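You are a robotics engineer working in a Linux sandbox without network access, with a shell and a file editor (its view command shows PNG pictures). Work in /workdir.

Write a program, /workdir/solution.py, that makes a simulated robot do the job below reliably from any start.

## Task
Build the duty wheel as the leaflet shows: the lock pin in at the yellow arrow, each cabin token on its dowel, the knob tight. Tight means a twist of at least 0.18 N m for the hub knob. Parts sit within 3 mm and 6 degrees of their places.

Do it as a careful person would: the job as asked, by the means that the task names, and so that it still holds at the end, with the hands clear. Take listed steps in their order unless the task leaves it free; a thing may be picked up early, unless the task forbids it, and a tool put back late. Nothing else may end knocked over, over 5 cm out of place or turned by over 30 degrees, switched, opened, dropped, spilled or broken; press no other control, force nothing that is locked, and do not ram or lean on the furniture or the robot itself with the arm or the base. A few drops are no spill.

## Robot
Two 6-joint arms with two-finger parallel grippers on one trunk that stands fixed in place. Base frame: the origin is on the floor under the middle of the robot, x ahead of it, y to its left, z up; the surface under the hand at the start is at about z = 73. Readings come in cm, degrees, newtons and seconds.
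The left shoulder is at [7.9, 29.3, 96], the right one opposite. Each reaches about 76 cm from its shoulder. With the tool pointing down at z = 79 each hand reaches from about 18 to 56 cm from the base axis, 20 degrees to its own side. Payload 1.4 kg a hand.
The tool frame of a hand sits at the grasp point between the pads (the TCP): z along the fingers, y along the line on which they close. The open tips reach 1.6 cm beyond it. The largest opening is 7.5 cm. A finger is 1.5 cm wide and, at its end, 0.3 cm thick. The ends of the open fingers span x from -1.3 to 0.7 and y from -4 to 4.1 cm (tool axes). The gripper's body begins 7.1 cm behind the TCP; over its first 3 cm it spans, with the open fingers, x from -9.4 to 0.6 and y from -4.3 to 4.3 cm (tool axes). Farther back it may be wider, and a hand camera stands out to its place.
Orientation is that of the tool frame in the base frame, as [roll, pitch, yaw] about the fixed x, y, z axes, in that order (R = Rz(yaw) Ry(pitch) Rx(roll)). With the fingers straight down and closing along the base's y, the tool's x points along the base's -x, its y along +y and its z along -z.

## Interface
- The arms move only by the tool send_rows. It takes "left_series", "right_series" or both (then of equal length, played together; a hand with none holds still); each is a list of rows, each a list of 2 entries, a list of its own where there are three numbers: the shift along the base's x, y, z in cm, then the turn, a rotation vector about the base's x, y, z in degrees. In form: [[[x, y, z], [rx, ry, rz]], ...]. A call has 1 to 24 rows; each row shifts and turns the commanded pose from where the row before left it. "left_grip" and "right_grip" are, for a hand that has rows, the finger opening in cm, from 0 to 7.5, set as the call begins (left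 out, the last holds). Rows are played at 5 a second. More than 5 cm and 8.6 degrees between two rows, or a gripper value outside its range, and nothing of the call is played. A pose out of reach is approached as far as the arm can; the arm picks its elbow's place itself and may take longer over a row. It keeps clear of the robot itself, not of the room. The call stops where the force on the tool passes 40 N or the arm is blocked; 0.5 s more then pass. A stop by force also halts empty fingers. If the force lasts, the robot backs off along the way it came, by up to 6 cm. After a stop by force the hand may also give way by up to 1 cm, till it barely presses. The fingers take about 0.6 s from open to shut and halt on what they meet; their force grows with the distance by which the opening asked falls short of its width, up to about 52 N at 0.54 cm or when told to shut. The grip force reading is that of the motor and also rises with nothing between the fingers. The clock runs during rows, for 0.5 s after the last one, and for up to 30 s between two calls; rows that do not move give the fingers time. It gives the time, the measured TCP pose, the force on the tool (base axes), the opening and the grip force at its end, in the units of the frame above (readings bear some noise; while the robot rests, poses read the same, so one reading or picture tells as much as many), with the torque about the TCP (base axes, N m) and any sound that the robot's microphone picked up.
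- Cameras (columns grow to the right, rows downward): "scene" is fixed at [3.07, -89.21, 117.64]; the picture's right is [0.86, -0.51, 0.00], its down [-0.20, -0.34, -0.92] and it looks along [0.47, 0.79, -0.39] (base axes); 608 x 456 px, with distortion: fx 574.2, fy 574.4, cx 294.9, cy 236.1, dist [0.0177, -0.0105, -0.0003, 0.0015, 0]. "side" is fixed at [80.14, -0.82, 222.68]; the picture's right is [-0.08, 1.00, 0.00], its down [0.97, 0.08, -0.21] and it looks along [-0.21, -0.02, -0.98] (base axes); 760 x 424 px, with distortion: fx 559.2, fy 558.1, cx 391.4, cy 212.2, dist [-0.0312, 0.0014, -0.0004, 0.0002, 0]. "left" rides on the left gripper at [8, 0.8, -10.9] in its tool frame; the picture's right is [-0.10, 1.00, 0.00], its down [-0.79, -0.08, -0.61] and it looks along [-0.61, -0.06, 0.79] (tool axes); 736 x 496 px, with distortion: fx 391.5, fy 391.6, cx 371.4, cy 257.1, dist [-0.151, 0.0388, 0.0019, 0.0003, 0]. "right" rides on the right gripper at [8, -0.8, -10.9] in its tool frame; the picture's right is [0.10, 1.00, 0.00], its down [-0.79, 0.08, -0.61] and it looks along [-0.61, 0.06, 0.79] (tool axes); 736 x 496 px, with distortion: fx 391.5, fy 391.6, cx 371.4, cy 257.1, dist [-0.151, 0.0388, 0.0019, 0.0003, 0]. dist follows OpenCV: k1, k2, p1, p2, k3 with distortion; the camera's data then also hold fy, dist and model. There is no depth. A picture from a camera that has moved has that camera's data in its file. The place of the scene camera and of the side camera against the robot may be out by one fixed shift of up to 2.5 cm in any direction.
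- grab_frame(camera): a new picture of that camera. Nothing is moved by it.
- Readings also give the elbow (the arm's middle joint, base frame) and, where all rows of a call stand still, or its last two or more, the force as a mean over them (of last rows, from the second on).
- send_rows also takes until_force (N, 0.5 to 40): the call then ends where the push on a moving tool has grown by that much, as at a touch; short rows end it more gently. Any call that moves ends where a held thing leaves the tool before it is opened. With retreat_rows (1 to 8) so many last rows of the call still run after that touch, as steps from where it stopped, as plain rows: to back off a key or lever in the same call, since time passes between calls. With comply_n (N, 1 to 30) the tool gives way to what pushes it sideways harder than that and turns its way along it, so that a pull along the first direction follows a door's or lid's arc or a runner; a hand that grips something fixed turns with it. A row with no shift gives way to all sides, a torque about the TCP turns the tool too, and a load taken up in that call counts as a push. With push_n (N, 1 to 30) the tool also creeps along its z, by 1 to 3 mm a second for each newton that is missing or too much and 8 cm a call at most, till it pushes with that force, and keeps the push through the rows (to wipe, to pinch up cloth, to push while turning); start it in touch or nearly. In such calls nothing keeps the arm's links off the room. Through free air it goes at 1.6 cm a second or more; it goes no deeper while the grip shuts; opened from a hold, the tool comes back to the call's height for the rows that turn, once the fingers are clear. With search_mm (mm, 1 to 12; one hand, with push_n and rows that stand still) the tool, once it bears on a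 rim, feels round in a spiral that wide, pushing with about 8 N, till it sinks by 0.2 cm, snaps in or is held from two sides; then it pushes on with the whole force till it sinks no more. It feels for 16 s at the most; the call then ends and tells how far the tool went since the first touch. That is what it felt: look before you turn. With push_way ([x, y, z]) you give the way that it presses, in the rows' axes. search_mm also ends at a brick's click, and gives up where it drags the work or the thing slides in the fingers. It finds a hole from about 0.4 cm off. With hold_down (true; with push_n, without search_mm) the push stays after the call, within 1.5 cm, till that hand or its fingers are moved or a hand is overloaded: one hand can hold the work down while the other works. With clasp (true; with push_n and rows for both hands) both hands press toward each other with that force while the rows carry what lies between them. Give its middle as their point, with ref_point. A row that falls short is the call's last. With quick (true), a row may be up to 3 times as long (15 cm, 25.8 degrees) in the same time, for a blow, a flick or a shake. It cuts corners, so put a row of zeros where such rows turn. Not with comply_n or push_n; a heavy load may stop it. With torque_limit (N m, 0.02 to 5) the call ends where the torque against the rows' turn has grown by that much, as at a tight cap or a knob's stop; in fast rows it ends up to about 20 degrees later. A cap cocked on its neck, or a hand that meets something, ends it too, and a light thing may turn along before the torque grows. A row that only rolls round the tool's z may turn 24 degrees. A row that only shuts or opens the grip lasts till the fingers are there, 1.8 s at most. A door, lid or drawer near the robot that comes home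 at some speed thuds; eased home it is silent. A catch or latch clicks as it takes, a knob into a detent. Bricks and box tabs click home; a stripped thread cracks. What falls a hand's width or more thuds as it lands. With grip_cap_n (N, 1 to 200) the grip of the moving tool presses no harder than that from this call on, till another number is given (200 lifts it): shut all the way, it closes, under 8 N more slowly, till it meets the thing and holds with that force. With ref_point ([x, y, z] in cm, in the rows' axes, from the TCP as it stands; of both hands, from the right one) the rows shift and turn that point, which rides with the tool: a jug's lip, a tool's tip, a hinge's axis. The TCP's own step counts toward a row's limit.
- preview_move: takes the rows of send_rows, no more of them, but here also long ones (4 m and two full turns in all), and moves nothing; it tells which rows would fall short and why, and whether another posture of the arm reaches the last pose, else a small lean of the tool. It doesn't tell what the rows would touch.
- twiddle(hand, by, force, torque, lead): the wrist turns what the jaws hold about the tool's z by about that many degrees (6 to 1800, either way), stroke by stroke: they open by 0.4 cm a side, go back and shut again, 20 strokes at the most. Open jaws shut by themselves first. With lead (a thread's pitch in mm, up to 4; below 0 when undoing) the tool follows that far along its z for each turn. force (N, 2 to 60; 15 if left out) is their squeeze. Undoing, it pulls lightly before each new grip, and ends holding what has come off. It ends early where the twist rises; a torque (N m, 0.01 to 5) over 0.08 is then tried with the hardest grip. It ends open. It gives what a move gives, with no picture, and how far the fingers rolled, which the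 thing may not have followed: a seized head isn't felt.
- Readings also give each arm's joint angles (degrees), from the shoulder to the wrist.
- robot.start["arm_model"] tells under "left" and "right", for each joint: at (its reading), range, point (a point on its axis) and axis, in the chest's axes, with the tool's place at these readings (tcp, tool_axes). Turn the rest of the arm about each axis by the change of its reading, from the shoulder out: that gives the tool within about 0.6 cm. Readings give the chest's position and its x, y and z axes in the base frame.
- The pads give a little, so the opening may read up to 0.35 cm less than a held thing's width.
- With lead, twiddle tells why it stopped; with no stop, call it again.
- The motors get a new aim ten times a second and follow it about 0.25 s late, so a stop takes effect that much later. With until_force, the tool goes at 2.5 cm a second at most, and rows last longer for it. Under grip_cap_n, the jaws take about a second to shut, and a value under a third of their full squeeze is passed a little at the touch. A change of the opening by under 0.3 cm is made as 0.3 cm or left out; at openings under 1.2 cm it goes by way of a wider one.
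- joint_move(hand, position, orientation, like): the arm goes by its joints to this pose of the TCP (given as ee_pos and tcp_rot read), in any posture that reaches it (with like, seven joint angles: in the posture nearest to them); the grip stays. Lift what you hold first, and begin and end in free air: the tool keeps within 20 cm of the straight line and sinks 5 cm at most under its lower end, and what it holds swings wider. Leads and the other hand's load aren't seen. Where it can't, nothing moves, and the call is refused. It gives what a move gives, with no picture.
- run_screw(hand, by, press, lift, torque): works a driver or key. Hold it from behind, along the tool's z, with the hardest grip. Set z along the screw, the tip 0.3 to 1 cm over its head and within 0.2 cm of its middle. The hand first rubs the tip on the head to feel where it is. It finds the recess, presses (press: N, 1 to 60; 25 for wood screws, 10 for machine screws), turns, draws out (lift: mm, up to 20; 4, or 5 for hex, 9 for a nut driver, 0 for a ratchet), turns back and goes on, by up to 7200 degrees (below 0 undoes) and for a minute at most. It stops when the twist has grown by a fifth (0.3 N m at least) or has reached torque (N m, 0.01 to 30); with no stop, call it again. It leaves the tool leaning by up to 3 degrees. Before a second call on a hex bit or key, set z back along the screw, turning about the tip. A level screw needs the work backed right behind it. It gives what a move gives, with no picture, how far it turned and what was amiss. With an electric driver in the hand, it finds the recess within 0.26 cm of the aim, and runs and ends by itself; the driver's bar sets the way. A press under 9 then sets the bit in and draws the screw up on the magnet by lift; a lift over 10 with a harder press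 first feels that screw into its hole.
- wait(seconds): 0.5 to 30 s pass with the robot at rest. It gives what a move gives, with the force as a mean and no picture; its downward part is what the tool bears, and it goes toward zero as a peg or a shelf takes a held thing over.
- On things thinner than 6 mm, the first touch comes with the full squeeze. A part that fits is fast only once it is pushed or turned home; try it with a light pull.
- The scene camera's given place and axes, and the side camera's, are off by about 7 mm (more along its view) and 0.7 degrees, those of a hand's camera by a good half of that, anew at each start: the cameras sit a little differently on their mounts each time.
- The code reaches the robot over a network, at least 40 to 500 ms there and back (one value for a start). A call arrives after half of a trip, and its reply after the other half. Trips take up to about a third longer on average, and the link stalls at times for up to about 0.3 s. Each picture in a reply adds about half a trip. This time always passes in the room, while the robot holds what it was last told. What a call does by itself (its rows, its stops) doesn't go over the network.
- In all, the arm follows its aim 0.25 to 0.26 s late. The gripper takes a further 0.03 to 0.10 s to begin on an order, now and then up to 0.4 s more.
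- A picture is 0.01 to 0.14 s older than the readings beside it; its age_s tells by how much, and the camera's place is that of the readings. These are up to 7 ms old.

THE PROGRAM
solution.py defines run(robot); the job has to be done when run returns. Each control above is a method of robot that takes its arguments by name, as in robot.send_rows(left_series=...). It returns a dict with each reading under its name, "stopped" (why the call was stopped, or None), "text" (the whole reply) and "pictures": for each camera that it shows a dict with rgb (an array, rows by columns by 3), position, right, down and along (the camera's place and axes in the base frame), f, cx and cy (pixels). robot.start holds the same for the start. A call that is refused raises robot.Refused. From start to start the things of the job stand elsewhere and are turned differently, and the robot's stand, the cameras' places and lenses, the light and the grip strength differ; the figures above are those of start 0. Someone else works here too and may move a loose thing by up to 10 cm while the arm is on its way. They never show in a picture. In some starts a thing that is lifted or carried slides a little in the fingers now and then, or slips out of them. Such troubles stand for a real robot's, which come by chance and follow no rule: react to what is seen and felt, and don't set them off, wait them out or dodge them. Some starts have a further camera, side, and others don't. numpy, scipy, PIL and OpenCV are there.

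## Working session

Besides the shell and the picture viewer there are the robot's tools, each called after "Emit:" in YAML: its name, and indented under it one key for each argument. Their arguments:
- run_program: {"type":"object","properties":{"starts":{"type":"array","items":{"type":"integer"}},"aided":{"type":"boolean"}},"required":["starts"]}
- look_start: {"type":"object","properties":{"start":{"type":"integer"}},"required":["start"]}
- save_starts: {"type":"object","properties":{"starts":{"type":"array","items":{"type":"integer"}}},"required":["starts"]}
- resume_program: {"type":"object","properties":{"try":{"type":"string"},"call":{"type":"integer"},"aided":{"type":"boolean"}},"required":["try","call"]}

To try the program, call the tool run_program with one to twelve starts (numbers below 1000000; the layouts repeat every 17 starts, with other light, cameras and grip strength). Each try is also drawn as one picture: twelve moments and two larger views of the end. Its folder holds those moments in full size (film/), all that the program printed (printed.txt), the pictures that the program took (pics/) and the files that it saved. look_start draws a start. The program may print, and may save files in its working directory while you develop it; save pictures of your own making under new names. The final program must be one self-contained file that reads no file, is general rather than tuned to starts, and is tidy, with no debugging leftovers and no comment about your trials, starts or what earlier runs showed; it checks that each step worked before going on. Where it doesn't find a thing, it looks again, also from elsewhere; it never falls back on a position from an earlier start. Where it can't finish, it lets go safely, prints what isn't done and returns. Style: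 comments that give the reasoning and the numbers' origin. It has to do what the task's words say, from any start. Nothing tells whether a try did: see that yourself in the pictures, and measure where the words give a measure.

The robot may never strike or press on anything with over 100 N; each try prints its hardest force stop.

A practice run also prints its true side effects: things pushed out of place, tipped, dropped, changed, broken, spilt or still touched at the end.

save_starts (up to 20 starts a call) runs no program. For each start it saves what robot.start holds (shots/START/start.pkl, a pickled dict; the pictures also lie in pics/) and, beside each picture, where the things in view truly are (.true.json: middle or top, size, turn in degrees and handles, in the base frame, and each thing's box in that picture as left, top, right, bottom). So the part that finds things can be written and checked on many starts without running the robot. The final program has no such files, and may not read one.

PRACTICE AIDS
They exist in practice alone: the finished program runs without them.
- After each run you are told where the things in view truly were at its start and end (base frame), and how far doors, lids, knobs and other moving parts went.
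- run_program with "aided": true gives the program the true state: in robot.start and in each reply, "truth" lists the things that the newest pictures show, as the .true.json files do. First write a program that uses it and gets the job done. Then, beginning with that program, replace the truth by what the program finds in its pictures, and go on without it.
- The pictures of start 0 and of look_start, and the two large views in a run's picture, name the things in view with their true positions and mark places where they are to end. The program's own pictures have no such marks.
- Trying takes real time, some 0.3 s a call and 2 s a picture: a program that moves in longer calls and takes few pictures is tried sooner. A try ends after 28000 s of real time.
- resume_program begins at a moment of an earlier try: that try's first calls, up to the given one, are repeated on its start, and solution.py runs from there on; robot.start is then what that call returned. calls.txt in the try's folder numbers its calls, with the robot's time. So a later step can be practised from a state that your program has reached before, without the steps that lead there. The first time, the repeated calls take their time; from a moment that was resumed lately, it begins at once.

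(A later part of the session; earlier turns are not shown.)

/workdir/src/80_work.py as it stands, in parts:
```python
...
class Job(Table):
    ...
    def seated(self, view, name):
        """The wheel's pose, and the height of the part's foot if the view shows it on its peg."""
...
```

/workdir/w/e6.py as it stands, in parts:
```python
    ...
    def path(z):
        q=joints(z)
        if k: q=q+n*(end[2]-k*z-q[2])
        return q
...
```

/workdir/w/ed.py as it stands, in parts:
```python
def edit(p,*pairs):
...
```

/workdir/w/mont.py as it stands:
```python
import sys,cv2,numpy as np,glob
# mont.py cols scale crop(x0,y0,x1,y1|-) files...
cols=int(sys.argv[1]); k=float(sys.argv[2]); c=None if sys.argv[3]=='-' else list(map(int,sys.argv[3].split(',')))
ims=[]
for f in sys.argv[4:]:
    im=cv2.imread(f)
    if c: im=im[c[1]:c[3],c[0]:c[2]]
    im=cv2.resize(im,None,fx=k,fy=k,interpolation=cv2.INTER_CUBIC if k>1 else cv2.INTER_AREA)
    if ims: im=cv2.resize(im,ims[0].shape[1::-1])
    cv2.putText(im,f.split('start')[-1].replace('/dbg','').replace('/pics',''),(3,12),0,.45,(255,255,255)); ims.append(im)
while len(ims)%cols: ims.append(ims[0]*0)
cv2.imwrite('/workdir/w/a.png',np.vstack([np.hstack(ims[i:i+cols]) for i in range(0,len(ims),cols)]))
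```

```bash
cd /workdir; sed -n 320,620p src/80_work.py; cat w/harness.py
```

```text
                turned = wrap((hand.pose * grasp.held).yaw - wheel.yaw)
                self.release(grasp)
                return turned
            self.lift(hand, grasp.held.place, BOARD_TOP + ENTRY[name] + 0.5 - (hand.pose * grasp.held).place[2], 0)
        raise Trouble(f"the {name} does not go home")

    def seated(self, view, name):
        """The wheel's pose, and the height of the part's foot if the view shows it on its peg."""
        wheel, seat = self.locate(view), self.seat(name)
        if name == "knob":
            seat[2] = self.knob_height
        part = fit_part(view, wheel * Pose(seat), name, 0.07, (10, 6, 4, 2.5, 2), self.lookalikes(view, name))
        keep(f"done {part.score:.2f}", view, part)
        foot = wheel.local(part.place)
        trace("done", name, foot - seat, foot[2], part.score, part.share)
        slack = [0.3, 0.3, 0.8 if name == "knob" else 0.3]  # the knob may be anywhere on its thread
        return wheel, foot[2] if part.score > 0.45 and (np.abs(foot - seat) < slack).all() else None

    def in_place(self, name, view=None):
        """Whether a part is seen on its peg, in the view given or in one of four taken from elsewhere."""
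        place = self.board.at(self.seat(name))
        others = filter(None, (self.overlook(hand, place, distance, yaw) for distance in (26, 32, 40)
                               for hand in self.nearest_first(place) for yaw in (0, 50)))
        views = itertools.chain(filter(None, [view]), itertools.islice(others, 4))
        return any(self.seated(seen, name)[1] is not None for seen in views)

    def check(self, name, view):
        if not self.in_place(name, view):
            self.built.remove(name)
            self.dropped.add(name)
            self.near = self.board.at(self.seat(name))
            raise Trouble(f"the {name} did not stay in its place")

    # ---- the disc

    def measure_disc(self, view):
        """Fit board and disc each by itself, to learn how the disc is turned on its stud."""
        rough = fit(view, self.board * self.disc, lambda pose: mounted_rim_marks(view, pose),
                    [0.5, 0.5, 0.3, 0.5, 0.5, 1], (25, 12, 6))
        disc = fit_near(view, rough * self.disc.inverse(), lambda pose: self.wheel_marks(view, pose)[1],
                        [0.5, 0.5, 0.3, 0.5, 0.5, 3])
        board = fit_near(view, Pose(disc.place, self.board.axes), lambda pose: self.wheel_marks(view, pose)[0],
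                         [0.15, 0.15, 0.25, 0.4, 0.4, 1.5])
        keep("disc", view, disc, board)
        seen = board.inverse() * disc * self.disc
        trace("disc", seen.place, seen.yaw, seen.lean, disc.share, disc.count, board.share, board.count)
        if min(disc.share, board.share) < 0.6 or norm(seen.place - SEAT["disc"] * UP) > 0.6:
            raise Trouble("the disc is not down on its stud")
        self.board = lying(board)
        self.disc = Pose(SEAT["disc"] * UP, rot_z(seen.yaw))
        return board * seen

    def twisting_stance(self, name):
        """The grasp that can turn a part on the stud through the widest angle, and its least and greatest yaw."""
        place, solids = self.board.at(self.seat(name)), self.solids(name)
        options = []
        for cost, grasp in self.grasps(name):
            stances = grasp.stances(place, solids, grasp.opening, grasp.rise)
            yaws = sorted(yaw for cost, yaw in stances if cost < 2.4)
            for run in np.split(yaws, np.flatnonzero(np.diff(yaws) > 11) + 1):
                if len(run) > 4:
                    options.append((min(run[-1] - run[0], 150) - 30 * (cost + stances[0][0]), grasp, run[0], run[-1]))
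        if not options:
            raise Trouble(f"no hand can turn the {name}")
        return max(options, key=lambda option: option[0])[1:]

    def turn_disc(self):
        grasp, low, high = self.twisting_stance("disc")
        self.grasp, hand = grasp, grasp.hand
        self.give_way_to(hand)
        for _ in range(8):
            by = float(np.clip(-self.disc.yaw, low - high, high - low))
            yaw = (low + high - by) / 2
            place = self.board.at(self.seat("disc"))
            self.travel(hand, self.above(hand, grasp.foot, place, grasp.axes(yaw), 7), grasp.opening, but="disc")
            disc = self.measure_disc(hand.look())
            self.aligned = abs(self.disc.yaw) < 0.7
            if self.aligned:
                return
            by = float(np.clip(-self.disc.yaw, low - high, high - low))
            hand.settle(grasp.foot, disc.place + 0.2 * UP, grasp.axes(yaw), 4.2)
            if not hand.shut(grasp.width, 20):
                raise Trouble("the fingers missed the hub")
            start = hand.pose
            hand.twist(grasp.foot, start.at(grasp.foot), start.axes, by, step=5)
            turned = turn_of(hand.pose.axes @ start.axes.T)[2]
            trace("turned", by, turned)
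            self.disc = Pose(self.disc.place, rot_z(turned) @ self.disc.axes)
            self.release(grasp)
        raise Trouble("the red hole does not come to the arrow")

    # ---- the knob

    def see_knob(self, hand):
        """Where the knob's foot is.  Its height is reckoned from the turns, and corrected where it shows."""
        wheel, height = self.seated(hand.look(), "knob")
        if height is not None:
            self.knob_height += 0.7 * (height - self.knob_height)
        return wheel.at(self.knob_height * UP)

    def screw_knob(self):
        """Run the knob down its thread stroke by stroke, then tighten it.

        The grip serves as a slip clutch.  At 8 N it lets go at some 0.15 N m, far too little to turn the board along.
        """
        grasp, low, high = self.twisting_stance("knob")
        self.grasp, hand = grasp, grasp.hand
        stroke, middle = min(high - low, 180), (low + high) / 2
        point = grasp.foot - 0.25 * grasp.axes(0).T @ UP  # a little higher than for carrying, well clear of the hub
        first, sink = grasp.axes(middle + stroke / 2), THREAD * stroke / 360 * UP
        trace("screw", hand.side, grasp.pitch, low, high)
        self.give_way_to(hand)
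        self.travel(hand, self.above(hand, point, self.board.at(KNOB_ON * UP), first, 4.5), 5.4, but="knob")
        hand.settle(point, self.see_knob(hand), first, 3.2)
        # What the hand misses by at the start of a stroke, and how far the knob seems to move in the
        # course of one: that is the error left in the arm's calibration, and the stroke follows it.
        lead, drift = np.zeros(3), np.zeros(3)
        for count in range(int(9 * 360 / stroke)):  # the knob needs 5.6 turns
            place = self.see_knob(hand)
            miss = place - hand.pose.at(point)
            trace("   miss", miss, "board", self.board.place, self.board.yaw)
            lead += 0.7 * miss * (count > 0)
            if norm(miss * [1, 1, 0.6]) > 0.55:
                self.lift(hand, point, 1.5, 0)
                hand.settle(point, place, first, 3.2)
            if not hand.shut(grasp.width, 8):
                raise Trouble("the fingers missed the knob")
            hand.twist(point, place, first, -stroke, drift - sink)
            trace("   stroke", drift, hand.pose.at(point) - place, "F", hand.reply[hand.side + "_ft_force"], "T", hand.reply[hand.side + "_wrist_torque"], hand.reply[hand.side + "_grasp_force"])
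            hand.grip(5.4, 2)
            self.knob_height = max(self.knob_height - sink[2], SEAT["knob"])
            if count < 2:
                drift = (self.see_knob(hand) - place) * [1, 1, 0]
            if self.knob_height > SEAT["knob"] + 0.05 and count * stroke < 6 * 360:
                hand.twist(point, place + drift, rot_z(-stroke) @ first, stroke, lead - drift - sink)
                continue
            for to, shift in ((grasp.axes(middle + 20), drift / 2), (first, lead - sink)):
                start = hand.pose
                hand.twist(point, start.at(point), start.axes, turn_of(to @ start.axes.T)[2], place + shift - start.at(point))
                if to is not first and self.tighten(grasp, point, place + shift, to):
                    return self.release(grasp)
        raise Trouble("the knob does not come tight")

    def tighten(self, grasp, point, place, axes):
        """Turn on in short steps with a firm grip; True if the twist then shows that the knob is tight.

        A seated knob's twist rises by 0.02 N m a degree, and at 0.6 the board would turn along.  Up to
        0.12 of the reading is the joints' friction, so it has to pass 0.33 for the 0.18 that is asked.
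        """
        hand, twist = grasp.hand, 0.0
        if not hand.shut(grasp.width, 36):
            raise Trouble("the fingers missed the knob")
        for turned in range(0, 42, 6):
            hand.twist(point, place, rot_z(-turned) @ axes, -6, step=2.5)
            twist = max(twist, hand.reply[hand.side + "_wrist_torque"][2])
            trace("   TWIST", hand.reply[hand.side + "_wrist_torque"], "lag", turn_of(hand.pose.axes @ (rot_z(-turned - 6) @ axes).T), hand.reply[hand.side + "_grasp_force"])
            if twist > 0.38 or turned >= 12 and twist < 0.17:
                break
        self.tight = twist > 0.33
        if self.tight:
            print(f"The knob was tightened to a reading of {twist:.2f} N m.")
        else:
            hand.grip(None, 2)
            hand.grip(5.4, 3)
        return self.tight

    # ---- the steps in their order

    def add(self, name):
        """Take the part one step toward its seat."""
        if name not in self.loose:
            if name in self.dropped and name != "disc" and self.in_place(name):
                return self.built.append(name)
            self.search(name, self.near)
        self.near = self.loose[name].place
        # Beyond 66 cm the elbow would be too straight to aim well.  The pin would topple if it were dragged.
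        distance = min(hand.distance(self.near) for hand in self.hands)
        room = self.room_to_drag(name) if distance > 52 and name not in ("pin", "disc") else 0
        plan = None if distance > 66 and room > 2 else self.plan(name)
        if plan is None:
            trace("=====", name, "DRAG", room)
            if room <= 2:
                del self.loose[name]  # it may have been seen amiss
                raise Trouble(f"no hand can get at the {name}")
            return self.draw_near(name, room)
        route, spot = plan
        cost, grasp, take_yaw, put_yaw = route
        self.grasp, hand, known = grasp, grasp.hand, None
        trace("=====", name, cost, hand.side, grasp.pitch, take_yaw, put_yaw, spot)
        if name == "disc" and spot is None:
            # The disc will hide the board from this hand's camera, so the way down is tried without it.
            self.give_way_to(hand)
            place = self.board.at(ENTRY[name] * UP)
            self.travel(hand, self.above(hand, grasp.foot, place, grasp.axes(put_yaw), 2.7), grasp.opening)
            hand.rehearse(grasp.foot, place, grasp.axes(put_yaw))
            known = self.locate(hand.look(), least=0.75)
        if not self.approach(grasp, take_yaw, grasp.opening):
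            return
        self.pick(grasp, take_yaw)
        if spot is not None:
            return self.set_down(grasp, spot, put_yaw)
        turned = self.put_on(grasp, put_yaw, known)
        self.built.append(name)
        if name == "disc":
            self.disc = Pose(SEAT[name] * UP, rot_z(turned))
            self.measure_disc(hand.look())
        else:
            self.check(name, hand.look())

    def audit(self):
        """A last look at what lies open, in case a hand has brushed it since."""
        hand = self.nearest_first(self.board.place)[0]
        view = self.overlook(hand, self.board.at(0.4 * LOCK), 34)
        for name in ("pin", *TOKENS):
            self.check(name, view)
        self.audited = True

    def back_off(self, grasp):
        """Get the hand clear and empty."""
        hand, name = grasp.hand, grasp.name
        foot = hand.pose.at(grasp.foot)
        on_stud = norm(self.board.local(foot)[:2]) < 3
        # A knob that has caught its thread would take the whole wheel along, so it is left where it is.
        caught = name == "knob" and on_stud and foot[2] < BOARD_TOP + ENTRY[name] + 0.4
        if grasp.held and (caught or hand.opening < grasp.width - 0.6):
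            self.near, grasp.held = foot, None
            self.dropped.add(name)
        if not grasp.held:
            hand.grip(grasp.opening)
        self.lift(hand, grasp.foot, max(BOARD_TOP + 5.5 - foot[2], 0.5) if on_stud else 3, 5)
        if grasp.held:
            self.set_down(grasp, *grasp.origin)

    def recover(self):
        """Get ready for a new attempt after a step has gone wrong."""
        if self.grasp:
            self.failures.add(self.grasp)
            self.aligned &= self.grasp.name != "pin"
            self.back_off(self.grasp)
            self.grasp = None
        if any(hand.astray for hand in self.hands):
            for hand in self.hands:  # a stop sets back the commands of both arms
                self.park(hand)
                hand.regain()
        if self.lost:
            self.find_wheel()

    def next_step(self):
        """What the leaflet asks for next, in words and as a call; None when the wheel is built."""
        if not self.surveyed:
            return "find the board and the parts", self.survey
        for name in ORDER:
            if name == "pin" and name not in self.built and not self.aligned:
                return "turn the red hole to the arrow", self.turn_disc
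            if name not in self.built:
                return f"put on the {name}", functools.partial(self.add, name)
        if not self.tight:
            return "tighten the knob", self.screw_knob
        return None if self.audited else ("look the wheel over", self.audit)

    def attempt(self, action):
        """Run a step; False if it went wrong."""
        try:
            action()
            return True
        except (Trouble, self.robot.Refused) as trouble:
            trace("TROUBLE", trouble)
            print(f"Trouble: {trouble}.")
            return False

    def build(self):
        attempts = collections.Counter()
        while step := self.next_step():
            words, action = step
            attempts[words] += 1
            if attempts[words] > 9:
                return
            self.grasp = None
            checkpoint(self, f"{words.split()[0]}_{words.split()[-1]}{attempts[words]}")
            if not self.attempt(action) and not any(self.attempt(self.recover) for _ in range(3)):
                return

    def finish(self):
        """Leave the hands empty and clear of the table, and tell what is not done."""
        for hand in self.hands:
            if self.grasp and self.grasp.held and self.grasp.hand is hand:
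                self.attempt(functools.partial(self.release, self.grasp))
            self.attempt(functools.partial(self.park, hand))
        missing = [f"the {name} is not on" for name in ORDER if name not in self.built]
        missing += ["the knob is not tight"] * (not self.tight)
        print("Not done: " + ", ".join(missing) + "." if missing else "The duty wheel is built.")


def run(robot):
    job = Job(robot)
    job.build()
    job.finish()


# ======== development harness
import pickle, os, sys, time, traceback
np.set_printoptions(precision=2, suppress=True, linewidth=200)
class Proxy:
    calls=0; t=0; log=None; pics=0
    def __init__(s,robot): Proxy.robot=robot; s.start=robot.start; s.Refused=robot.Refused
    def __getattr__(s,n):
        if n.startswith('__'): raise AttributeError(n)
        f=getattr(Proxy.robot,n)
        def call(**k):
            r=f(**k); Proxy.calls+=1; Proxy.t=r.get('t',Proxy.t)
            if n=='grab_frame': Proxy.pics+=1
            if r.get('truth'): TRUTH.update({t['name']:t for t in r['truth']})
            return r
        return call
    def __reduce__(s): return (_proxy,())
TRUTH={}
def _proxy(): return Proxy.me
def trace(*a):
    if Proxy.log is None: Proxy.log=open('trace.txt','w')
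    f=lambda x: f'{x:.2f}' if isinstance(x,(float,np.floating)) else str(x)
    print(f'[{Proxy.calls} {Proxy.t:.0f}s]',*map(f,a),file=Proxy.log,flush=True)
def keep(tag,v,*poses):
    if Proxy.log is None: return
    os.makedirs('dbg',exist_ok=True)
    if not hasattr(v,'dbg'):
        v.dbg=np.ascontiguousarray(np.uint8(v.rgb.clip(0,255))[:,:,::-1]); v.tag=f'{Proxy.calls:04d}'
        cs,_=cv2.findContours(np.uint8(v.hidden>.5),cv2.RETR_LIST,cv2.CHAIN_APPROX_NONE); cv2.drawContours(v.dbg,cs,-1,(0,200,200),1)
        pickle.dump(dict(pic=v.picture,place=v.place,axes=v.axes,tool=(v.tool.place,v.tool.axes),hidden=np.packbits(v.hidden>.5),gain=v.gain),open(f'dbg/{v.tag}.pkl','wb')) if SAVE_RAW else None
    for q in poses:
        if q is None or not hasattr(q,'rows'): continue
        for r,m in zip(q.rows,q.miss):
            x,y=np.int32(r[3:5]+.5); cv2.rectangle(v.dbg,(int(x),int(y)),(int(x)+1,int(y)),(0,255,0) if r[7] and abs(m)<1.2 else (0,0,255) if r[7] else (255,0,0),-1)
    v.txt=getattr(v,'txt',0)+1; cv2.putText(v.dbg,f'{v.tag} {tag}',(5,495-14*v.txt),0,.45,(255,255,255))
    cv2.imwrite(f'dbg/{v.tag}.jpg',v.dbg,[cv2.IMWRITE_JPEG_QUALITY,93])
SAVE_RAW=True
def checkpoint(job,tag):
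    for h in job.hands: h.reply={k:v for k,v in h.reply.items() if k not in('pictures','truth')}
    def dump(o):
        if isinstance(o,Pose): return ('P',o.place,o.axes)
        if isinstance(o,(Hand,Solid,Grasp)): return ('O',type(o).__name__,{k:dump(v) for k,v in o.__dict__.items() if k!='robot' and k!='hand'})
        if isinstance(o,dict): return {k:dump(v) for k,v in o.items()}
        if isinstance(o,list): return [dump(v) for v in o]
        if isinstance(o,set): return {v for v in o if isinstance(v,str)}
        return o
    pickle.dump((Proxy.calls,dump({k:v for k,v in job.__dict__.items() if k!='robot'})),open(f'state_{tag}.pkl','wb')); trace('CHECKPOINT',tag)
def restore(cls,robot,path):
    def load(o):
        if isinstance(o,tuple) and len(o)==3 and isinstance(o[0],str) and o[0]=='P': return Pose(o[1],o[2])
        if isinstance(o,tuple) and len(o)==3 and isinstance(o[0],str) and o[0]=='O':
            x=object.__new__(globals()[o[1]]); x.__dict__.update(load(o[2]))
            if o[1]=='Hand': x.robot=robot
            return x
        if isinstance(o,dict): return {k:load(v) for k,v in o.items()}
        if isinstance(o,list): return [load(v) for v in o]
        return o
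    Proxy.calls,d=pickle.load(open(path,'rb')); job=cls(robot) if robot is not None and False else object.__new__(cls)
    job.__dict__.update(load(d)); job.robot=robot; job.lost=job.lost or None
    for h in job.hands:
        if not hasattr(h,'zeroing') and hasattr(h,'shoulder'): h.zeroing=SHOULDER[h.side]-h.shoulder; h.aimed=h.q
    return job
def guarded(f):
    def run(robot):
        robot=Proxy.me=Proxy(robot)
        try: f(robot)
        except Exception as e:
            trace('CRASH',traceback.format_exc()); print('CRASH',e)
    return run
```

```bash
cd /workdir; grep -n "TROUBLE\|CHECKPOINT\|done" runs/050_start121/trace.txt | tail -40; ls runs/050_start121 | head -50; cat w/e33.py
```

```text
269:[453 958s] done knob [0.06 0.13 0.02] 4.75 0.52 0.56
273:[461 977s] done knob [0.08 0.09 0.05] 4.73 0.60 0.63
277:[468 995s] done knob [0.1  0.16 0.02] 4.68 0.69 0.72
281:[475 1013s] done knob [0.11 0.1  0.02] 4.64 0.74 0.76
285:[483 1033s] done knob [ 0.07  0.06 -0.02] 4.56 0.70 0.72
289:[491 1052s] done knob [ 0.02  0.   -0.04] 4.47 0.74 0.75
293:[499 1071s] done knob [-0.02 -0.06 -0.04] 4.39 0.85 0.87
297:[506 1090s] done knob [-0.03 -0.05 -0.02] 4.33 0.80 0.83
301:[514 1109s] done knob [-0.02 -0.05  0.  ] 4.28 0.81 0.83
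305:[522 1128s] done knob [-0.04 -0.05 -0.01] 4.21 0.81 0.84
309:[530 1147s] done knob [-0.03 -0.05 -0.  ] 4.16 0.81 0.83
317:[543 1177s] done knob [-0.02 -0.04 -0.  ] 4.10 0.81 0.83
324:[554 1203s] CHECKPOINT look_over1
325:[556 1205s] done pin [-0.09 -0.04 -0.03] -0.93 1.00 1.00
326:[556 1205s] done blue [-0.04 -0.01 -0.04] 1.66 1.00 1.00
327:[556 1205s] done yellow [-0.01  0.03 -0.08] 1.62 0.96 0.96
328:[556 1205s] done red [-0.01  0.03 -0.02] 1.68 0.80 1.00
329:[556 1205s] done green [-0.01  0.   -0.03] 1.67 0.99 0.99
330:[556 1205s] done purple [0.02 0.05 0.09] 1.79 0.08 0.10
331:[559 1221s] done purple [-0.14 -0.2  -0.49] 1.21 0.91 0.95
332:[561 1225s] done purple [-0.19 -0.11  0.02] 1.72 0.11 0.15
333:[564 1237s] done purple [-0.04  0.01  0.15] 1.85 0.06 0.08
334:[566 1242s] done purple [ 0.05  0.02 -0.37] 1.33 0.04 0.06
335:[566 1242s] TROUBLE the purple did not stay in its place
336:[566 1242s] CHECKPOINT put_purple3
337:[569 1253s] done purple [-0.11 -0.17 -0.5 ] 1.20 0.88 0.91
338:[571 1257s] done purple [-0.08 -0.02  0.13] 1.83 0.09 0.11
339:[574 1268s] done purple [0.   0.02 0.05] 1.75 0.06 0.08
340:[576 1273s] done purple [-0.02 -0.04  0.18] 1.88 0.05 0.07
350:[601 1337s] CHECKPOINT put_purple4
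369:[625 1382s] done purple [-0.   -0.01 -0.01] 1.69 1.00 1.00
370:[625 1382s] CHECKPOINT look_over2
371:[628 1393s] done pin [-0.09 -0.03 -0.01] -0.91 1.00 1.00
372:[628 1393s] done blue [-0.04 -0.   -0.03] 1.67 1.00 1.00
373:[628 1393s] done yellow [-0.    0.03 -0.08] 1.62 0.99 0.99
374:[628 1393s] done red [-0.01  0.02 -0.02] 1.68 0.00 1.00
375:[630 1396s] done red [-0.02  0.03 -0.04] 1.66 1.00 1.00
376:[630 1396s] done green [-0.01  0.01 -0.02] 1.68 1.00 1.00
377:[630 1396s] done purple [-0.01 -0.   -0.04] 1.66 1.00 1.00
378:[630 1396s] done orange [ 0.03  0.04 -0.01] 1.69 0.82 0.98
calls.txt
dbg
film
film.png
pics
printed.txt
solution.py
state_find_parts1.pkl
state_look_over1.pkl
state_look_over2.pkl
state_put_blue1.pkl
state_put_collar1.pkl
state_put_disc1.pkl
state_put_green1.pkl
state_put_green2.pkl
state_put_green3.pkl
state_put_knob1.pkl
state_put_orange1.pkl
state_put_pin1.pkl
state_put_purple1.pkl
state_put_purple2.pkl
state_put_purple3.pkl
state_put_purple4.pkl
state_put_red1.pkl
state_put_red2.pkl
state_put_red3.pkl
state_put_spacer1.pkl
state_put_yellow1.pkl
state_tighten_knob1.pkl
state_turn_arrow1.pkl
trace.txt


class Slippy(Job):
    def carry(self, grasp, place, yaw, rise):
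        name=grasp.name
        if name not in ('pin','disc') and name not in self.fell and rise<3 and self.rng.random()<0.45:
            self.fell.add(name); hand=grasp.hand
            q=self.above(hand, grasp.held.place, place, grasp.axes(yaw), rise)
            ok=[s for s in joint_path(hand.q,q) if 3<norm(self.board.local(forward(hand.shoulder,s).at(grasp.held.place))[:2])<15]
            if ok:
                load = grasp.held.at(lathe(PROFILE[name], count=24))
                self.travel(hand,ok[self.rng.integers(len(ok))],load=load)
                trace('DEVDROP',name,self.board.local(hand.pose.at(grasp.held.place)))
                hand.grip(grasp.width+1.5,3); hand.grip(0,4)
                raise Trouble('dev drop '+name)
        super().carry(grasp, place, yaw, rise)

_cp=checkpoint
def checkpoint(job,tag):
    rng=job.__dict__.pop('rng'); _cp(job,tag); job.rng=rng

@guarded
def run(robot):
    job=Slippy(robot); job.fell=set(); job.rng=np.random.default_rng(int(abs(robot.start['left_ee_pos'][0]*100+robot.start['right_ee_pos'][1]*7777)))
    job.build(); job.finish()
    trace('FINISHED' if job.audited else 'GIVE UP')
```

```bash
cd /workdir; grep -n "purple" runs/050_start121/trace.txt; python w/mont.py 2 0.9 - runs/050_start121/dbg/{0556,0559,0561,0569}.jpg
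```

```text
192:[346 724s] CHECKPOINT put_purple1
193:[346 724s] ===== purple 1.13 left 25 10.72 -31.31 None
198:[356 749s] DEVDROP purple [-6.4  -0.33  5.29]
199:[358 752s] TROUBLE dev drop purple
200:[360 755s] CHECKPOINT put_purple2
201:[362 757s] done purple [-0.13 -0.02 -0.29] 1.41 0.87 0.91
330:[556 1205s] done purple [0.02 0.05 0.09] 1.79 0.08 0.10
331:[559 1221s] done purple [-0.14 -0.2  -0.49] 1.21 0.91 0.95
332:[561 1225s] done purple [-0.19 -0.11  0.02] 1.72 0.11 0.15
333:[564 1237s] done purple [-0.04  0.01  0.15] 1.85 0.06 0.08
334:[566 1242s] done purple [ 0.05  0.02 -0.37] 1.33 0.04 0.06
335:[566 1242s] TROUBLE the purple did not stay in its place
336:[566 1242s] CHECKPOINT put_purple3
337:[569 1253s] done purple [-0.11 -0.17 -0.5 ] 1.20 0.88 0.91
338:[571 1257s] done purple [-0.08 -0.02  0.13] 1.83 0.09 0.11
339:[574 1268s] done purple [0.   0.02 0.05] 1.75 0.06 0.08
340:[576 1273s] done purple [-0.02 -0.04  0.18] 1.88 0.05 0.07
341:[579 1284s] ===== purple 1.07 left 20 -31.54 -58.65 [28. -7. 73.]
350:[601 1337s] CHECKPOINT put_purple4
351:[601 1337s] ===== purple 1.12 left 20 -59.57 -31.31 None
369:[625 1382s] done purple [-0.   -0.01 -0.01] 1.69 1.00 1.00
377:[630 1396s] done purple [-0.01 -0.   -0.04] 1.66 1.00 1.00
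```

View /workdir/w/a.png

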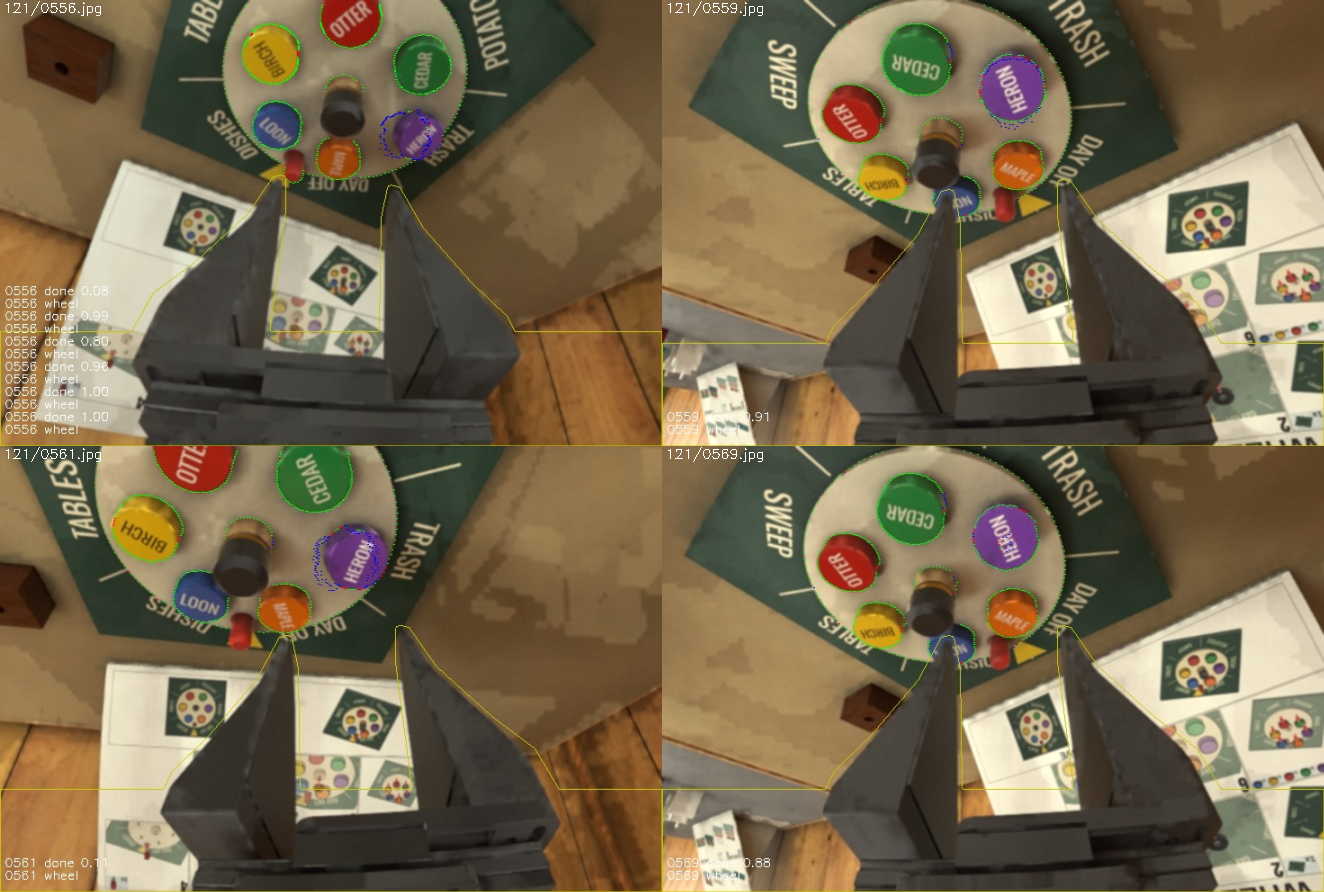

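```bash
cd /workdir; cat w/ed.py; python - <<'E'
import sys; sys.path.insert(0,'w')
from ed import edit
edit('src/80_work.py',
('''        """Whether a part is seen on its peg, in the view given or in one of four taken from elsewhere."""
''','''        """Whether a part is seen on its peg, in the view given or in four taken from elsewhere.

        One that has fallen may lie on top of the peg, which looks alike from one side; so two views have to agree.
        """
'''),
('''        return any(self.seated(seen, name)[1] is not None for seen in views)
''','''        sights = itertools.accumulate(self.seated(seen, name)[1] is not None for seen in views)
        return (1 if view else 2) in sights
'''))
E
cat > w/final.py <<'E'
"""src -> tidy single file"""
import ast, glob, re, sys
text = ''.join(open(f).read() for f in sorted(glob.glob('/workdir/src/[0-9]*.py')))
lines = text.split('\n')
drop = set()
for node in ast.walk(ast.parse(text)):
    if isinstance(node, ast.Expr) and isinstance(node.value, ast.Call) and getattr(node.value.func, 'id', '') in ('trace', 'keep', 'checkpoint'):
        drop.update(range(node.lineno - 1, node.end_lineno))
out = '\n'.join(l for k, l in enumerate(lines) if k not in drop and not l.endswith('# DEV'))
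ast.parse(out)
open(sys.argv[1] if len(sys.argv) > 1 else '/workdir/w/tidy.py', 'w').write(out)
for k, l in enumerate(out.split('\n')):
    if len(l) > 120: print('LONG', k + 1, len(l), l[:80])
print(len(out.split('\n')), 'lines')
E
python w/final.py; python -m pyflakes w/tidy.py 2>&1 | head; python -m pycodestyle --version; python -m pylint --version
```

```text
def edit(p,*pairs):
    s=open(p).read()
    for a,b in pairs:
        if isinstance(a,tuple):
            i=s.index(a[0]); j=s.index(a[1],i) if a[1] else len(s); s=s[:i]+b+s[j:]
        else:
            assert s.count(a)>=1,a
            s=s.replace(a,b)
    open(p,'w').write(s)
LONG 574 123     return float(min(filled / 0.6, 1) * (1 - 0.6 * spilt) * pose.share * min(who
LONG 690 121         jacobian = np.transpose([change(tool, forward(SHOULDER[self.side], q + s
LONG 692 122         slope, miss = np.vstack([jacobian * weight[:, None], np.eye(6)]), np.r_[
LONG 771 125             yield from np.linspace(self.aimed, q, int(abs(self.elbow_error(q) - 
LONG 823 124         """Joints for a pose near one that was planned; where the arm falls shor
LONG 1229 122                 fit_part(view, guess, name, askew=self.may_lean(name, guess)) fo
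LONG 1344 121                 upper += [marks.moved(seat).without(view, pose, hidden) for mark
LONG 1346 124                 upper += [marks.moved(self.disc).without(view, pose, hidden) for
LONG 1594 124             # A wide search may catch an edge or a shadow behind the part, so th
LONG 1595 125             return pose.share - 0.35 * norm(pose.place - last.place) - 0.03 * an
LONG 1861 126                 hand.twist(point, start.at(point), start.axes, turn_of(to @ star
2015 lines
python3.13: No module named pyflakes
python3.13: No module named pycodestyle
python3.13: No module named pylint
```

```bash
cd /workdir; cat > w/lint.py <<'E'
import ast, sys, collections
src=open(sys.argv[1]).read(); tree=ast.parse(src)
loads=collections.Counter()
for n in ast.walk(tree):
    if isinstance(n,ast.Name) and isinstance(n.ctx,ast.Load): loads[n.id]+=1
    if isinstance(n,ast.Attribute) and isinstance(n.ctx,ast.Load): loads[n.attr]+=1
for n in ast.walk(tree):
    if isinstance(n,(ast.FunctionDef,ast.ClassDef)) and not loads[n.name] and not n.name.startswith('__'): print('unused def',n.name)
    if isinstance(n,ast.Attribute) and isinstance(n.ctx,ast.Store) and not loads[n.attr]: print('unused attr',n.attr,n.lineno)
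    if isinstance(n,(ast.Import,ast.ImportFrom)):
        for a in n.names:
            if not loads[a.asname or a.name]: print('unused import',a.name)
    if isinstance(n,ast.FunctionDef):
        l={m.id for m in ast.walk(n) if isinstance(m,ast.Name) and isinstance(m.ctx,ast.Load)}
        s={m.id for m in ast.walk(n) if isinstance(m,ast.Name) and isinstance(m.ctx,ast.Store)}|{a.arg for a in n.args.args}
        for x in s-l-{'_','self'}: print('unused local',n.name,x,n.lineno)
for n in tree.body:
    if isinstance(n,ast.Assign):
        for m in ast.walk(n):
            if isinstance(m,ast.Name) and isinstance(m.ctx,ast.Store) and not loads[m.id]: print('unused const',m.id)
E
python w/lint.py w/tidy.py; for n in 574 690 692 771 823 1229 1344 1346 1594 1595 1861; do sed -n ${n}p w/tidy.py; done
```

```text
unused local add cost 1890
    return float(min(filled / 0.6, 1) * (1 - 0.6 * spilt) * pose.share * min(whole / 0.8, 1))  # lettering takes up to 40 %
        jacobian = np.transpose([change(tool, forward(SHOULDER[self.side], q + step)) * 100 for step in np.eye(6) / 100])
        slope, miss = np.vstack([jacobian * weight[:, None], np.eye(6)]), np.r_[change(tool, given) * weight, np.zeros(6)]
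            yield from np.linspace(self.aimed, q, int(abs(self.elbow_error(q) - self.elbow_error(self.aimed)) / 0.8) + 2)[1:]
        """Joints for a pose near one that was planned; where the arm falls short, the hand is pitched to make up for it."""
                fit_part(view, guess, name, askew=self.may_lean(name, guess)) for guess in guess_parts(view, name, level)]
                upper += [marks.moved(seat).without(view, pose, hidden) for marks in part_marks(view, pose * seat, name)]
                upper += [marks.moved(self.disc).without(view, pose, hidden) for marks in hub_marks(view, pose * self.disc)]
            # A wide search may catch an edge or a shadow behind the part, so the farther it leads, the better it has to do.
            return pose.share - 0.35 * norm(pose.place - last.place) - 0.03 * angle_between(pose.axes[:, 2], last.axes[:, 2])
                hand.twist(point, start.at(point), start.axes, turn_of(to @ start.axes.T)[2], place + shift - start.at(point))
```

```bash
cd /workdir; grep -n "TROUBLE\|CHECKPOINT put_knob\|DEVDROP knob" runs/050_start117/trace.txt runs/050_start123/trace.txt | tail -50; ls runs/050_start117/dbg/*.jpg | tail -24;  ls runs/050_start123/dbg/*.jpg | tail -12
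```

```text
runs/050_start117/trace.txt:139:[251 532s] TROUBLE dev drop green
runs/050_start117/trace.txt:188:[334 715s] TROUBLE dev drop orange
runs/050_start117/trace.txt:203:[371 813s] TROUBLE the right arm was stopped: stopped in row 6 (right hand): the held thing left the tool; the commanded pose is now the measured one
runs/050_start117/trace.txt:211:[395 872s] TROUBLE the orange has been moved
runs/050_start117/trace.txt:261:[461 1032s] CHECKPOINT put_knob1
runs/050_start117/trace.txt:267:[471 1057s] DEVDROP knob [-10.35   4.51   6.37]
runs/050_start117/trace.txt:268:[473 1060s] TROUBLE dev drop knob
runs/050_start117/trace.txt:269:[475 1064s] CHECKPOINT put_knob2
runs/050_start117/trace.txt:275:[505 1148s] TROUBLE the knob is not where it was
runs/050_start117/trace.txt:276:[507 1153s] CHECKPOINT put_knob3
runs/050_start117/trace.txt:282:[535 1231s] TROUBLE the knob is not where it was
runs/050_start117/trace.txt:283:[537 1236s] CHECKPOINT put_knob4
runs/050_start117/trace.txt:289:[565 1314s] TROUBLE the knob is not where it was
runs/050_start117/trace.txt:290:[567 1318s] CHECKPOINT put_knob5
runs/050_start117/trace.txt:299:[604 1424s] TROUBLE the knob is not where it was
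runs/050_start117/trace.txt:300:[607 1434s] CHECKPOINT put_knob6
runs/050_start117/trace.txt:306:[637 1522s] TROUBLE the knob is not where it was
runs/050_start117/trace.txt:307:[639 1527s] CHECKPOINT put_knob7
runs/050_start117/trace.txt:313:[667 1610s] TROUBLE the knob is not where it was
runs/050_start117/trace.txt:314:[669 1616s] CHECKPOINT put_knob8
runs/050_start117/trace.txt:328:[713 1732s] TROUBLE the knob is not where it was
runs/050_start117/trace.txt:329:[715 1737s] CHECKPOINT put_knob9
runs/050_start117/trace.txt:335:[745 1824s] TROUBLE the knob is not where it was
runs/050_start123/trace.txt:94:[182 396s] TROUBLE the red is not where it was
runs/050_start123/trace.txt:102:[197 426s] TROUBLE dev drop red
runs/050_start123/trace.txt:150:[285 637s] TROUBLE dev drop purple
runs/050_start123/trace.txt:183:[349 786s] TROUBLE dev drop orange
runs/050_start123/trace.txt:234:[431 967s] CHECKPOINT put_knob1
runs/050_start123/trace.txt:240:[441 993s] DEVDROP knob [-6.56  2.86  6.67]
runs/050_start123/trace.txt:241:[443 996s] TROUBLE dev drop knob
runs/050_start123/trace.txt:242:[445 1000s] CHECKPOINT put_knob2
runs/050_start123/trace.txt:248:[471 1070s] TROUBLE the knob is not where it was
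runs/050_start123/trace.txt:249:[473 1075s] CHECKPOINT put_knob3
runs/050_start123/trace.txt:255:[499 1144s] TROUBLE the knob is not where it was
runs/050_start123/trace.txt:256:[501 1150s] CHECKPOINT put_knob4
runs/050_start123/trace.txt:262:[529 1228s] TROUBLE the knob is not where it was
runs/050_start123/trace.txt:263:[531 1234s] CHECKPOINT put_knob5
runs/050_start123/trace.txt:269:[559 1312s] TROUBLE the knob is not where it was
runs/050_start123/trace.txt:270:[561 1318s] CHECKPOINT put_knob6
runs/050_start123/trace.txt:277:[589 1391s] TROUBLE the knob has been moved
runs/050_start123/trace.txt:278:[591 1395s] CHECKPOINT put_knob7
runs/050_start123/trace.txt:281:[595 1412s] TROUBLE the knob is not where it was
runs/050_start123/trace.txt:282:[597 1416s] CHECKPOINT put_knob8
runs/050_start123/trace.txt:288:[625 1493s] TROUBLE the knob is not where it was
runs/050_start123/trace.txt:289:[627 1497s] CHECKPOINT put_knob9
runs/050_start123/trace.txt:295:[653 1567s] TROUBLE the knob is not where it was
runs/050_start117/dbg/0687.jpg
runs/050_start117/dbg/0689.jpg
runs/050_start117/dbg/0691.jpg
runs/050_start117/dbg/0694.jpg
runs/050_start117/dbg/0697.jpg
runs/050_start117/dbg/0699.jpg
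runs/050_start117/dbg/0701.jpg
runs/050_start117/dbg/0703.jpg
runs/050_start117/dbg/0705.jpg
runs/050_start117/dbg/0707.jpg
runs/050_start117/dbg/0709.jpg
runs/050_start117/dbg/0711.jpg
runs/050_start117/dbg/0713.jpg
runs/050_start117/dbg/0719.jpg
runs/050_start117/dbg/0721.jpg
runs/050_start117/dbg/0725.jpg
runs/050_start117/dbg/0727.jpg
runs/050_start117/dbg/0731.jpg
runs/050_start117/dbg/0733.jpg
runs/050_start117/dbg/0735.jpg
runs/050_start117/dbg/0737.jpg
runs/050_start117/dbg/0739.jpg
runs/050_start117/dbg/0742.jpg
runs/050_start117/dbg/0745.jpg
runs/050_start123/dbg/0622.jpg
runs/050_start123/dbg/0625.jpg
runs/050_start123/dbg/0629.jpg
runs/050_start123/dbg/0631.jpg
runs/050_start123/dbg/0635.jpg
runs/050_start123/dbg/0637.jpg
runs/050_start123/dbg/0641.jpg
runs/050_start123/dbg/0643.jpg
runs/050_start123/dbg/0645.jpg
runs/050_start123/dbg/0647.jpg
runs/050_start123/dbg/0649.jpg
runs/050_start123/dbg/0653.jpg
```

```bash
cd /workdir; sed -n 269,276p runs/050_start117/trace.txt; sed -n 242,249p runs/050_start123/trace.txt; python w/mont.py 3 0.62 - runs/050_start117/dbg/{0477,0499,0502,0505}.jpg $(ls runs/050_start123/dbg/04{4,6,7}*.jpg | sed -n '3,4p;7,20p' | tail -5)
```

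```text
[475 1064s] CHECKPOINT put_knob2
[479 1075s] done knob [-0.1   0.    0.11] 4.91 0.00 0.24
[481 1078s] done knob [-0.07 -0.    0.15] 4.95 0.01 0.28
[485 1090s] done knob [ 0.09 -0.03  0.11] 4.91 0.01 0.13
[487 1094s] done knob [0.02 0.02 0.31] 5.11 0.01 0.12
[502 1129s] ===== knob 1.38 right 30 61.73 53.67 [30.  1. 73.]
[505 1148s] TROUBLE the knob is not where it was
[507 1153s] CHECKPOINT put_knob3
[445 1000s] CHECKPOINT put_knob2
[449 1011s] done knob [-0.02  0.04  0.08] 4.88 0.00 0.25
[451 1015s] done knob [-0.05  0.02  0.09] 4.89 0.01 0.30
[455 1027s] done knob [0.04 0.03 0.2 ] 5.00 0.00 0.16
[457 1031s] done knob [-0.08  0.03  0.25] 5.05 0.01 0.17
[469 1058s] ===== knob 3.45 right 40 -5.18 59.10 [32. 13. 73.]
[471 1070s] TROUBLE the knob is not where it was
[473 1075s] CHECKPOINT put_knob3[ WARN:0@0.009] global loadsave.cpp:275 findDecoder imread_('runs/050_start117/dbg/0477.jpg'): can't open/read file: check file path/integrity
Traceback (most recent call last):
  File "/workdir/w/mont.py", line 8, in <module>
    im=cv2.resize(im,None,fx=k,fy=k,interpolation=cv2.INTER_CUBIC if k>1 else cv2.INTER_AREA)
cv2.error: OpenCV(4.12.0) /io/opencv/modules/imgproc/src/resize.cpp:4208: error: (-215:Assertion failed) !ssize.empty() in function 'resize'
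```

View /workdir/w/a.png

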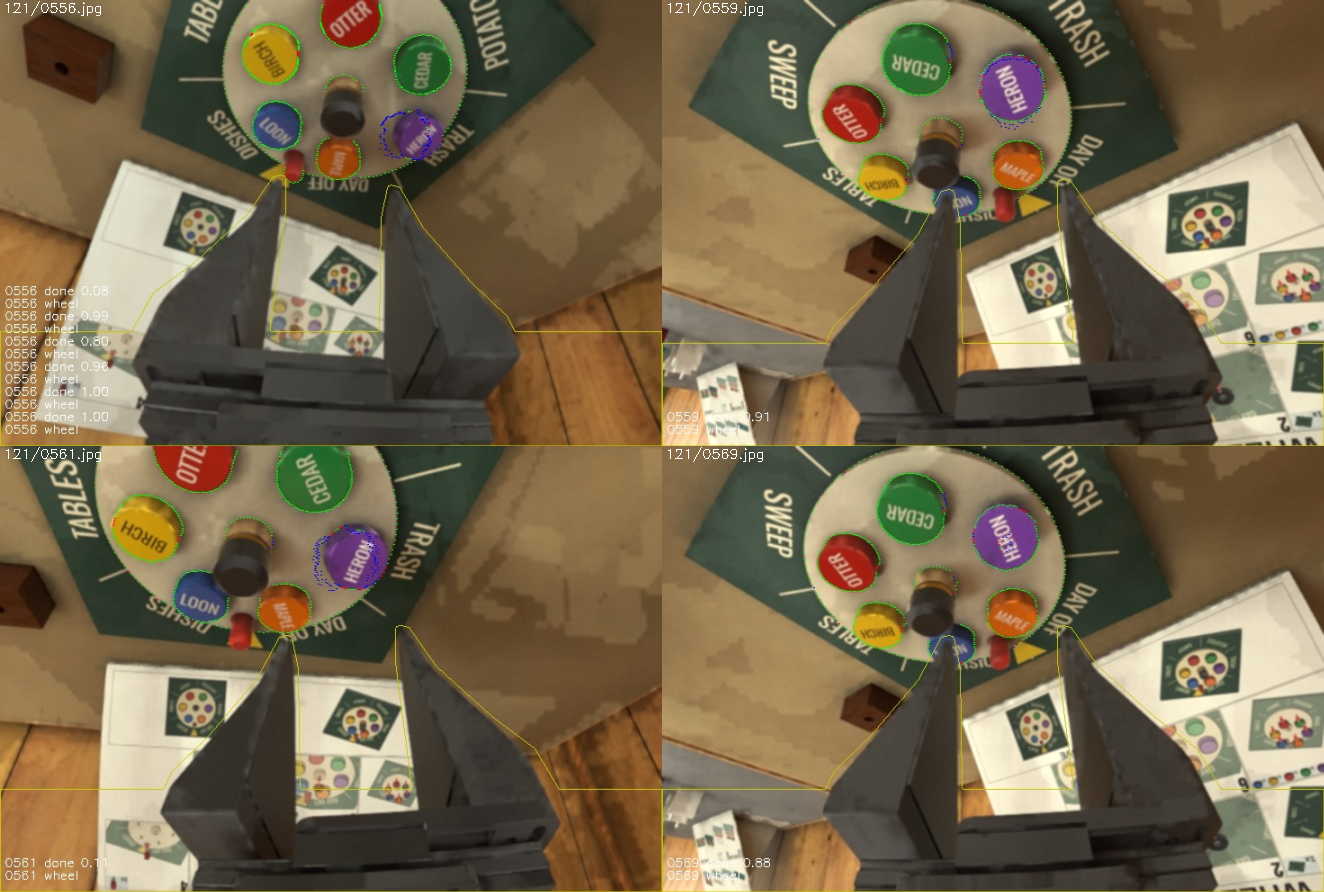

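```bash
cd /workdir; python w/mont.py 3 0.62 - $(ls runs/050_start117/dbg/0{489,49?,50[0-5]}.jpg 2>/dev/null| head -3)  $(ls runs/050_start117/dbg/0{489,49?,50[0-5]}.jpg 2>/dev/null| tail -3) runs/050_start123/dbg/{0459,0469,0471}.jpg
```

```text
[ WARN:0@0.033] global loadsave.cpp:275 findDecoder imread_('runs/050_start123/dbg/0459.jpg'): can't open/read file: check file path/integrity
Traceback (most recent call last):
  File "/workdir/w/mont.py", line 8, in <module>
    im=cv2.resize(im,None,fx=k,fy=k,interpolation=cv2.INTER_CUBIC if k>1 else cv2.INTER_AREA)
cv2.error: OpenCV(4.12.0) /io/opencv/modules/imgproc/src/resize.cpp:4208: error: (-215:Assertion failed) !ssize.empty() in function 'resize'
```

View /workdir/w/a.png

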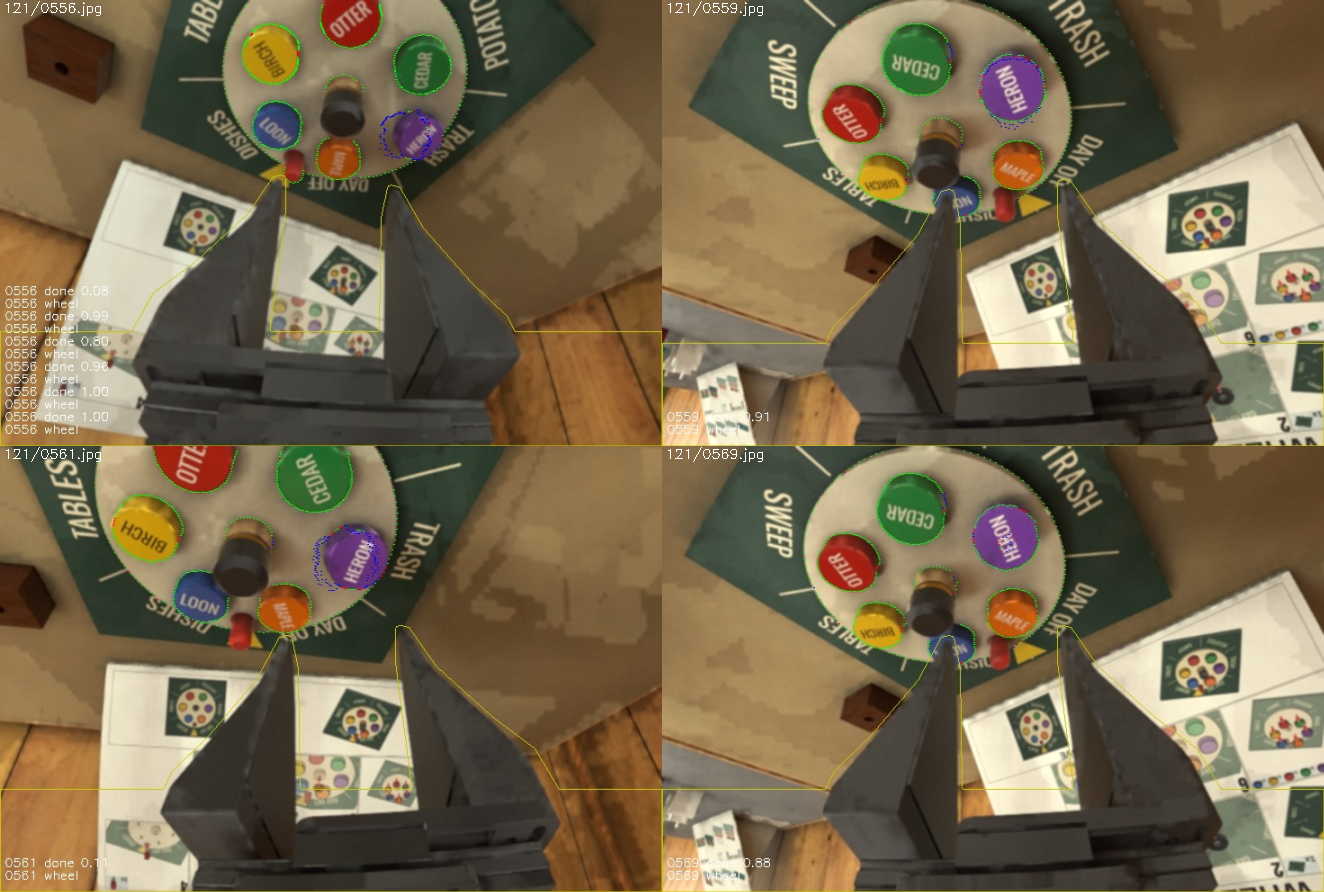

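```bash
cd /workdir; A=$(ls runs/050_start117/dbg/*.jpg | awk -F/ '{n=$NF+0; if(n>487&&n<=505)print}'); B=$(ls runs/050_start123/dbg/*.jpg | awk -F/ '{n=$NF+0; if(n>457&&n<=471)print}'); echo $A $B; python w/mont.py 3 0.62 - $(echo "$A" | head -2) $(echo "$A" | tail -3) $(echo "$B" | head -1) $(echo "$B" | tail -3) && echo ok
```

```text
runs/050_start117/dbg/0491.jpg runs/050_start117/dbg/0493.jpg runs/050_start117/dbg/0495.jpg runs/050_start117/dbg/0497.jpg runs/050_start117/dbg/0499.jpg runs/050_start117/dbg/0502.jpg runs/050_start117/dbg/0505.jpg runs/050_start123/dbg/0461.jpg runs/050_start123/dbg/0463.jpg runs/050_start123/dbg/0465.jpg runs/050_start123/dbg/0467.jpg runs/050_start123/dbg/0469.jpg runs/050_start123/dbg/0471.jpg
ok
```

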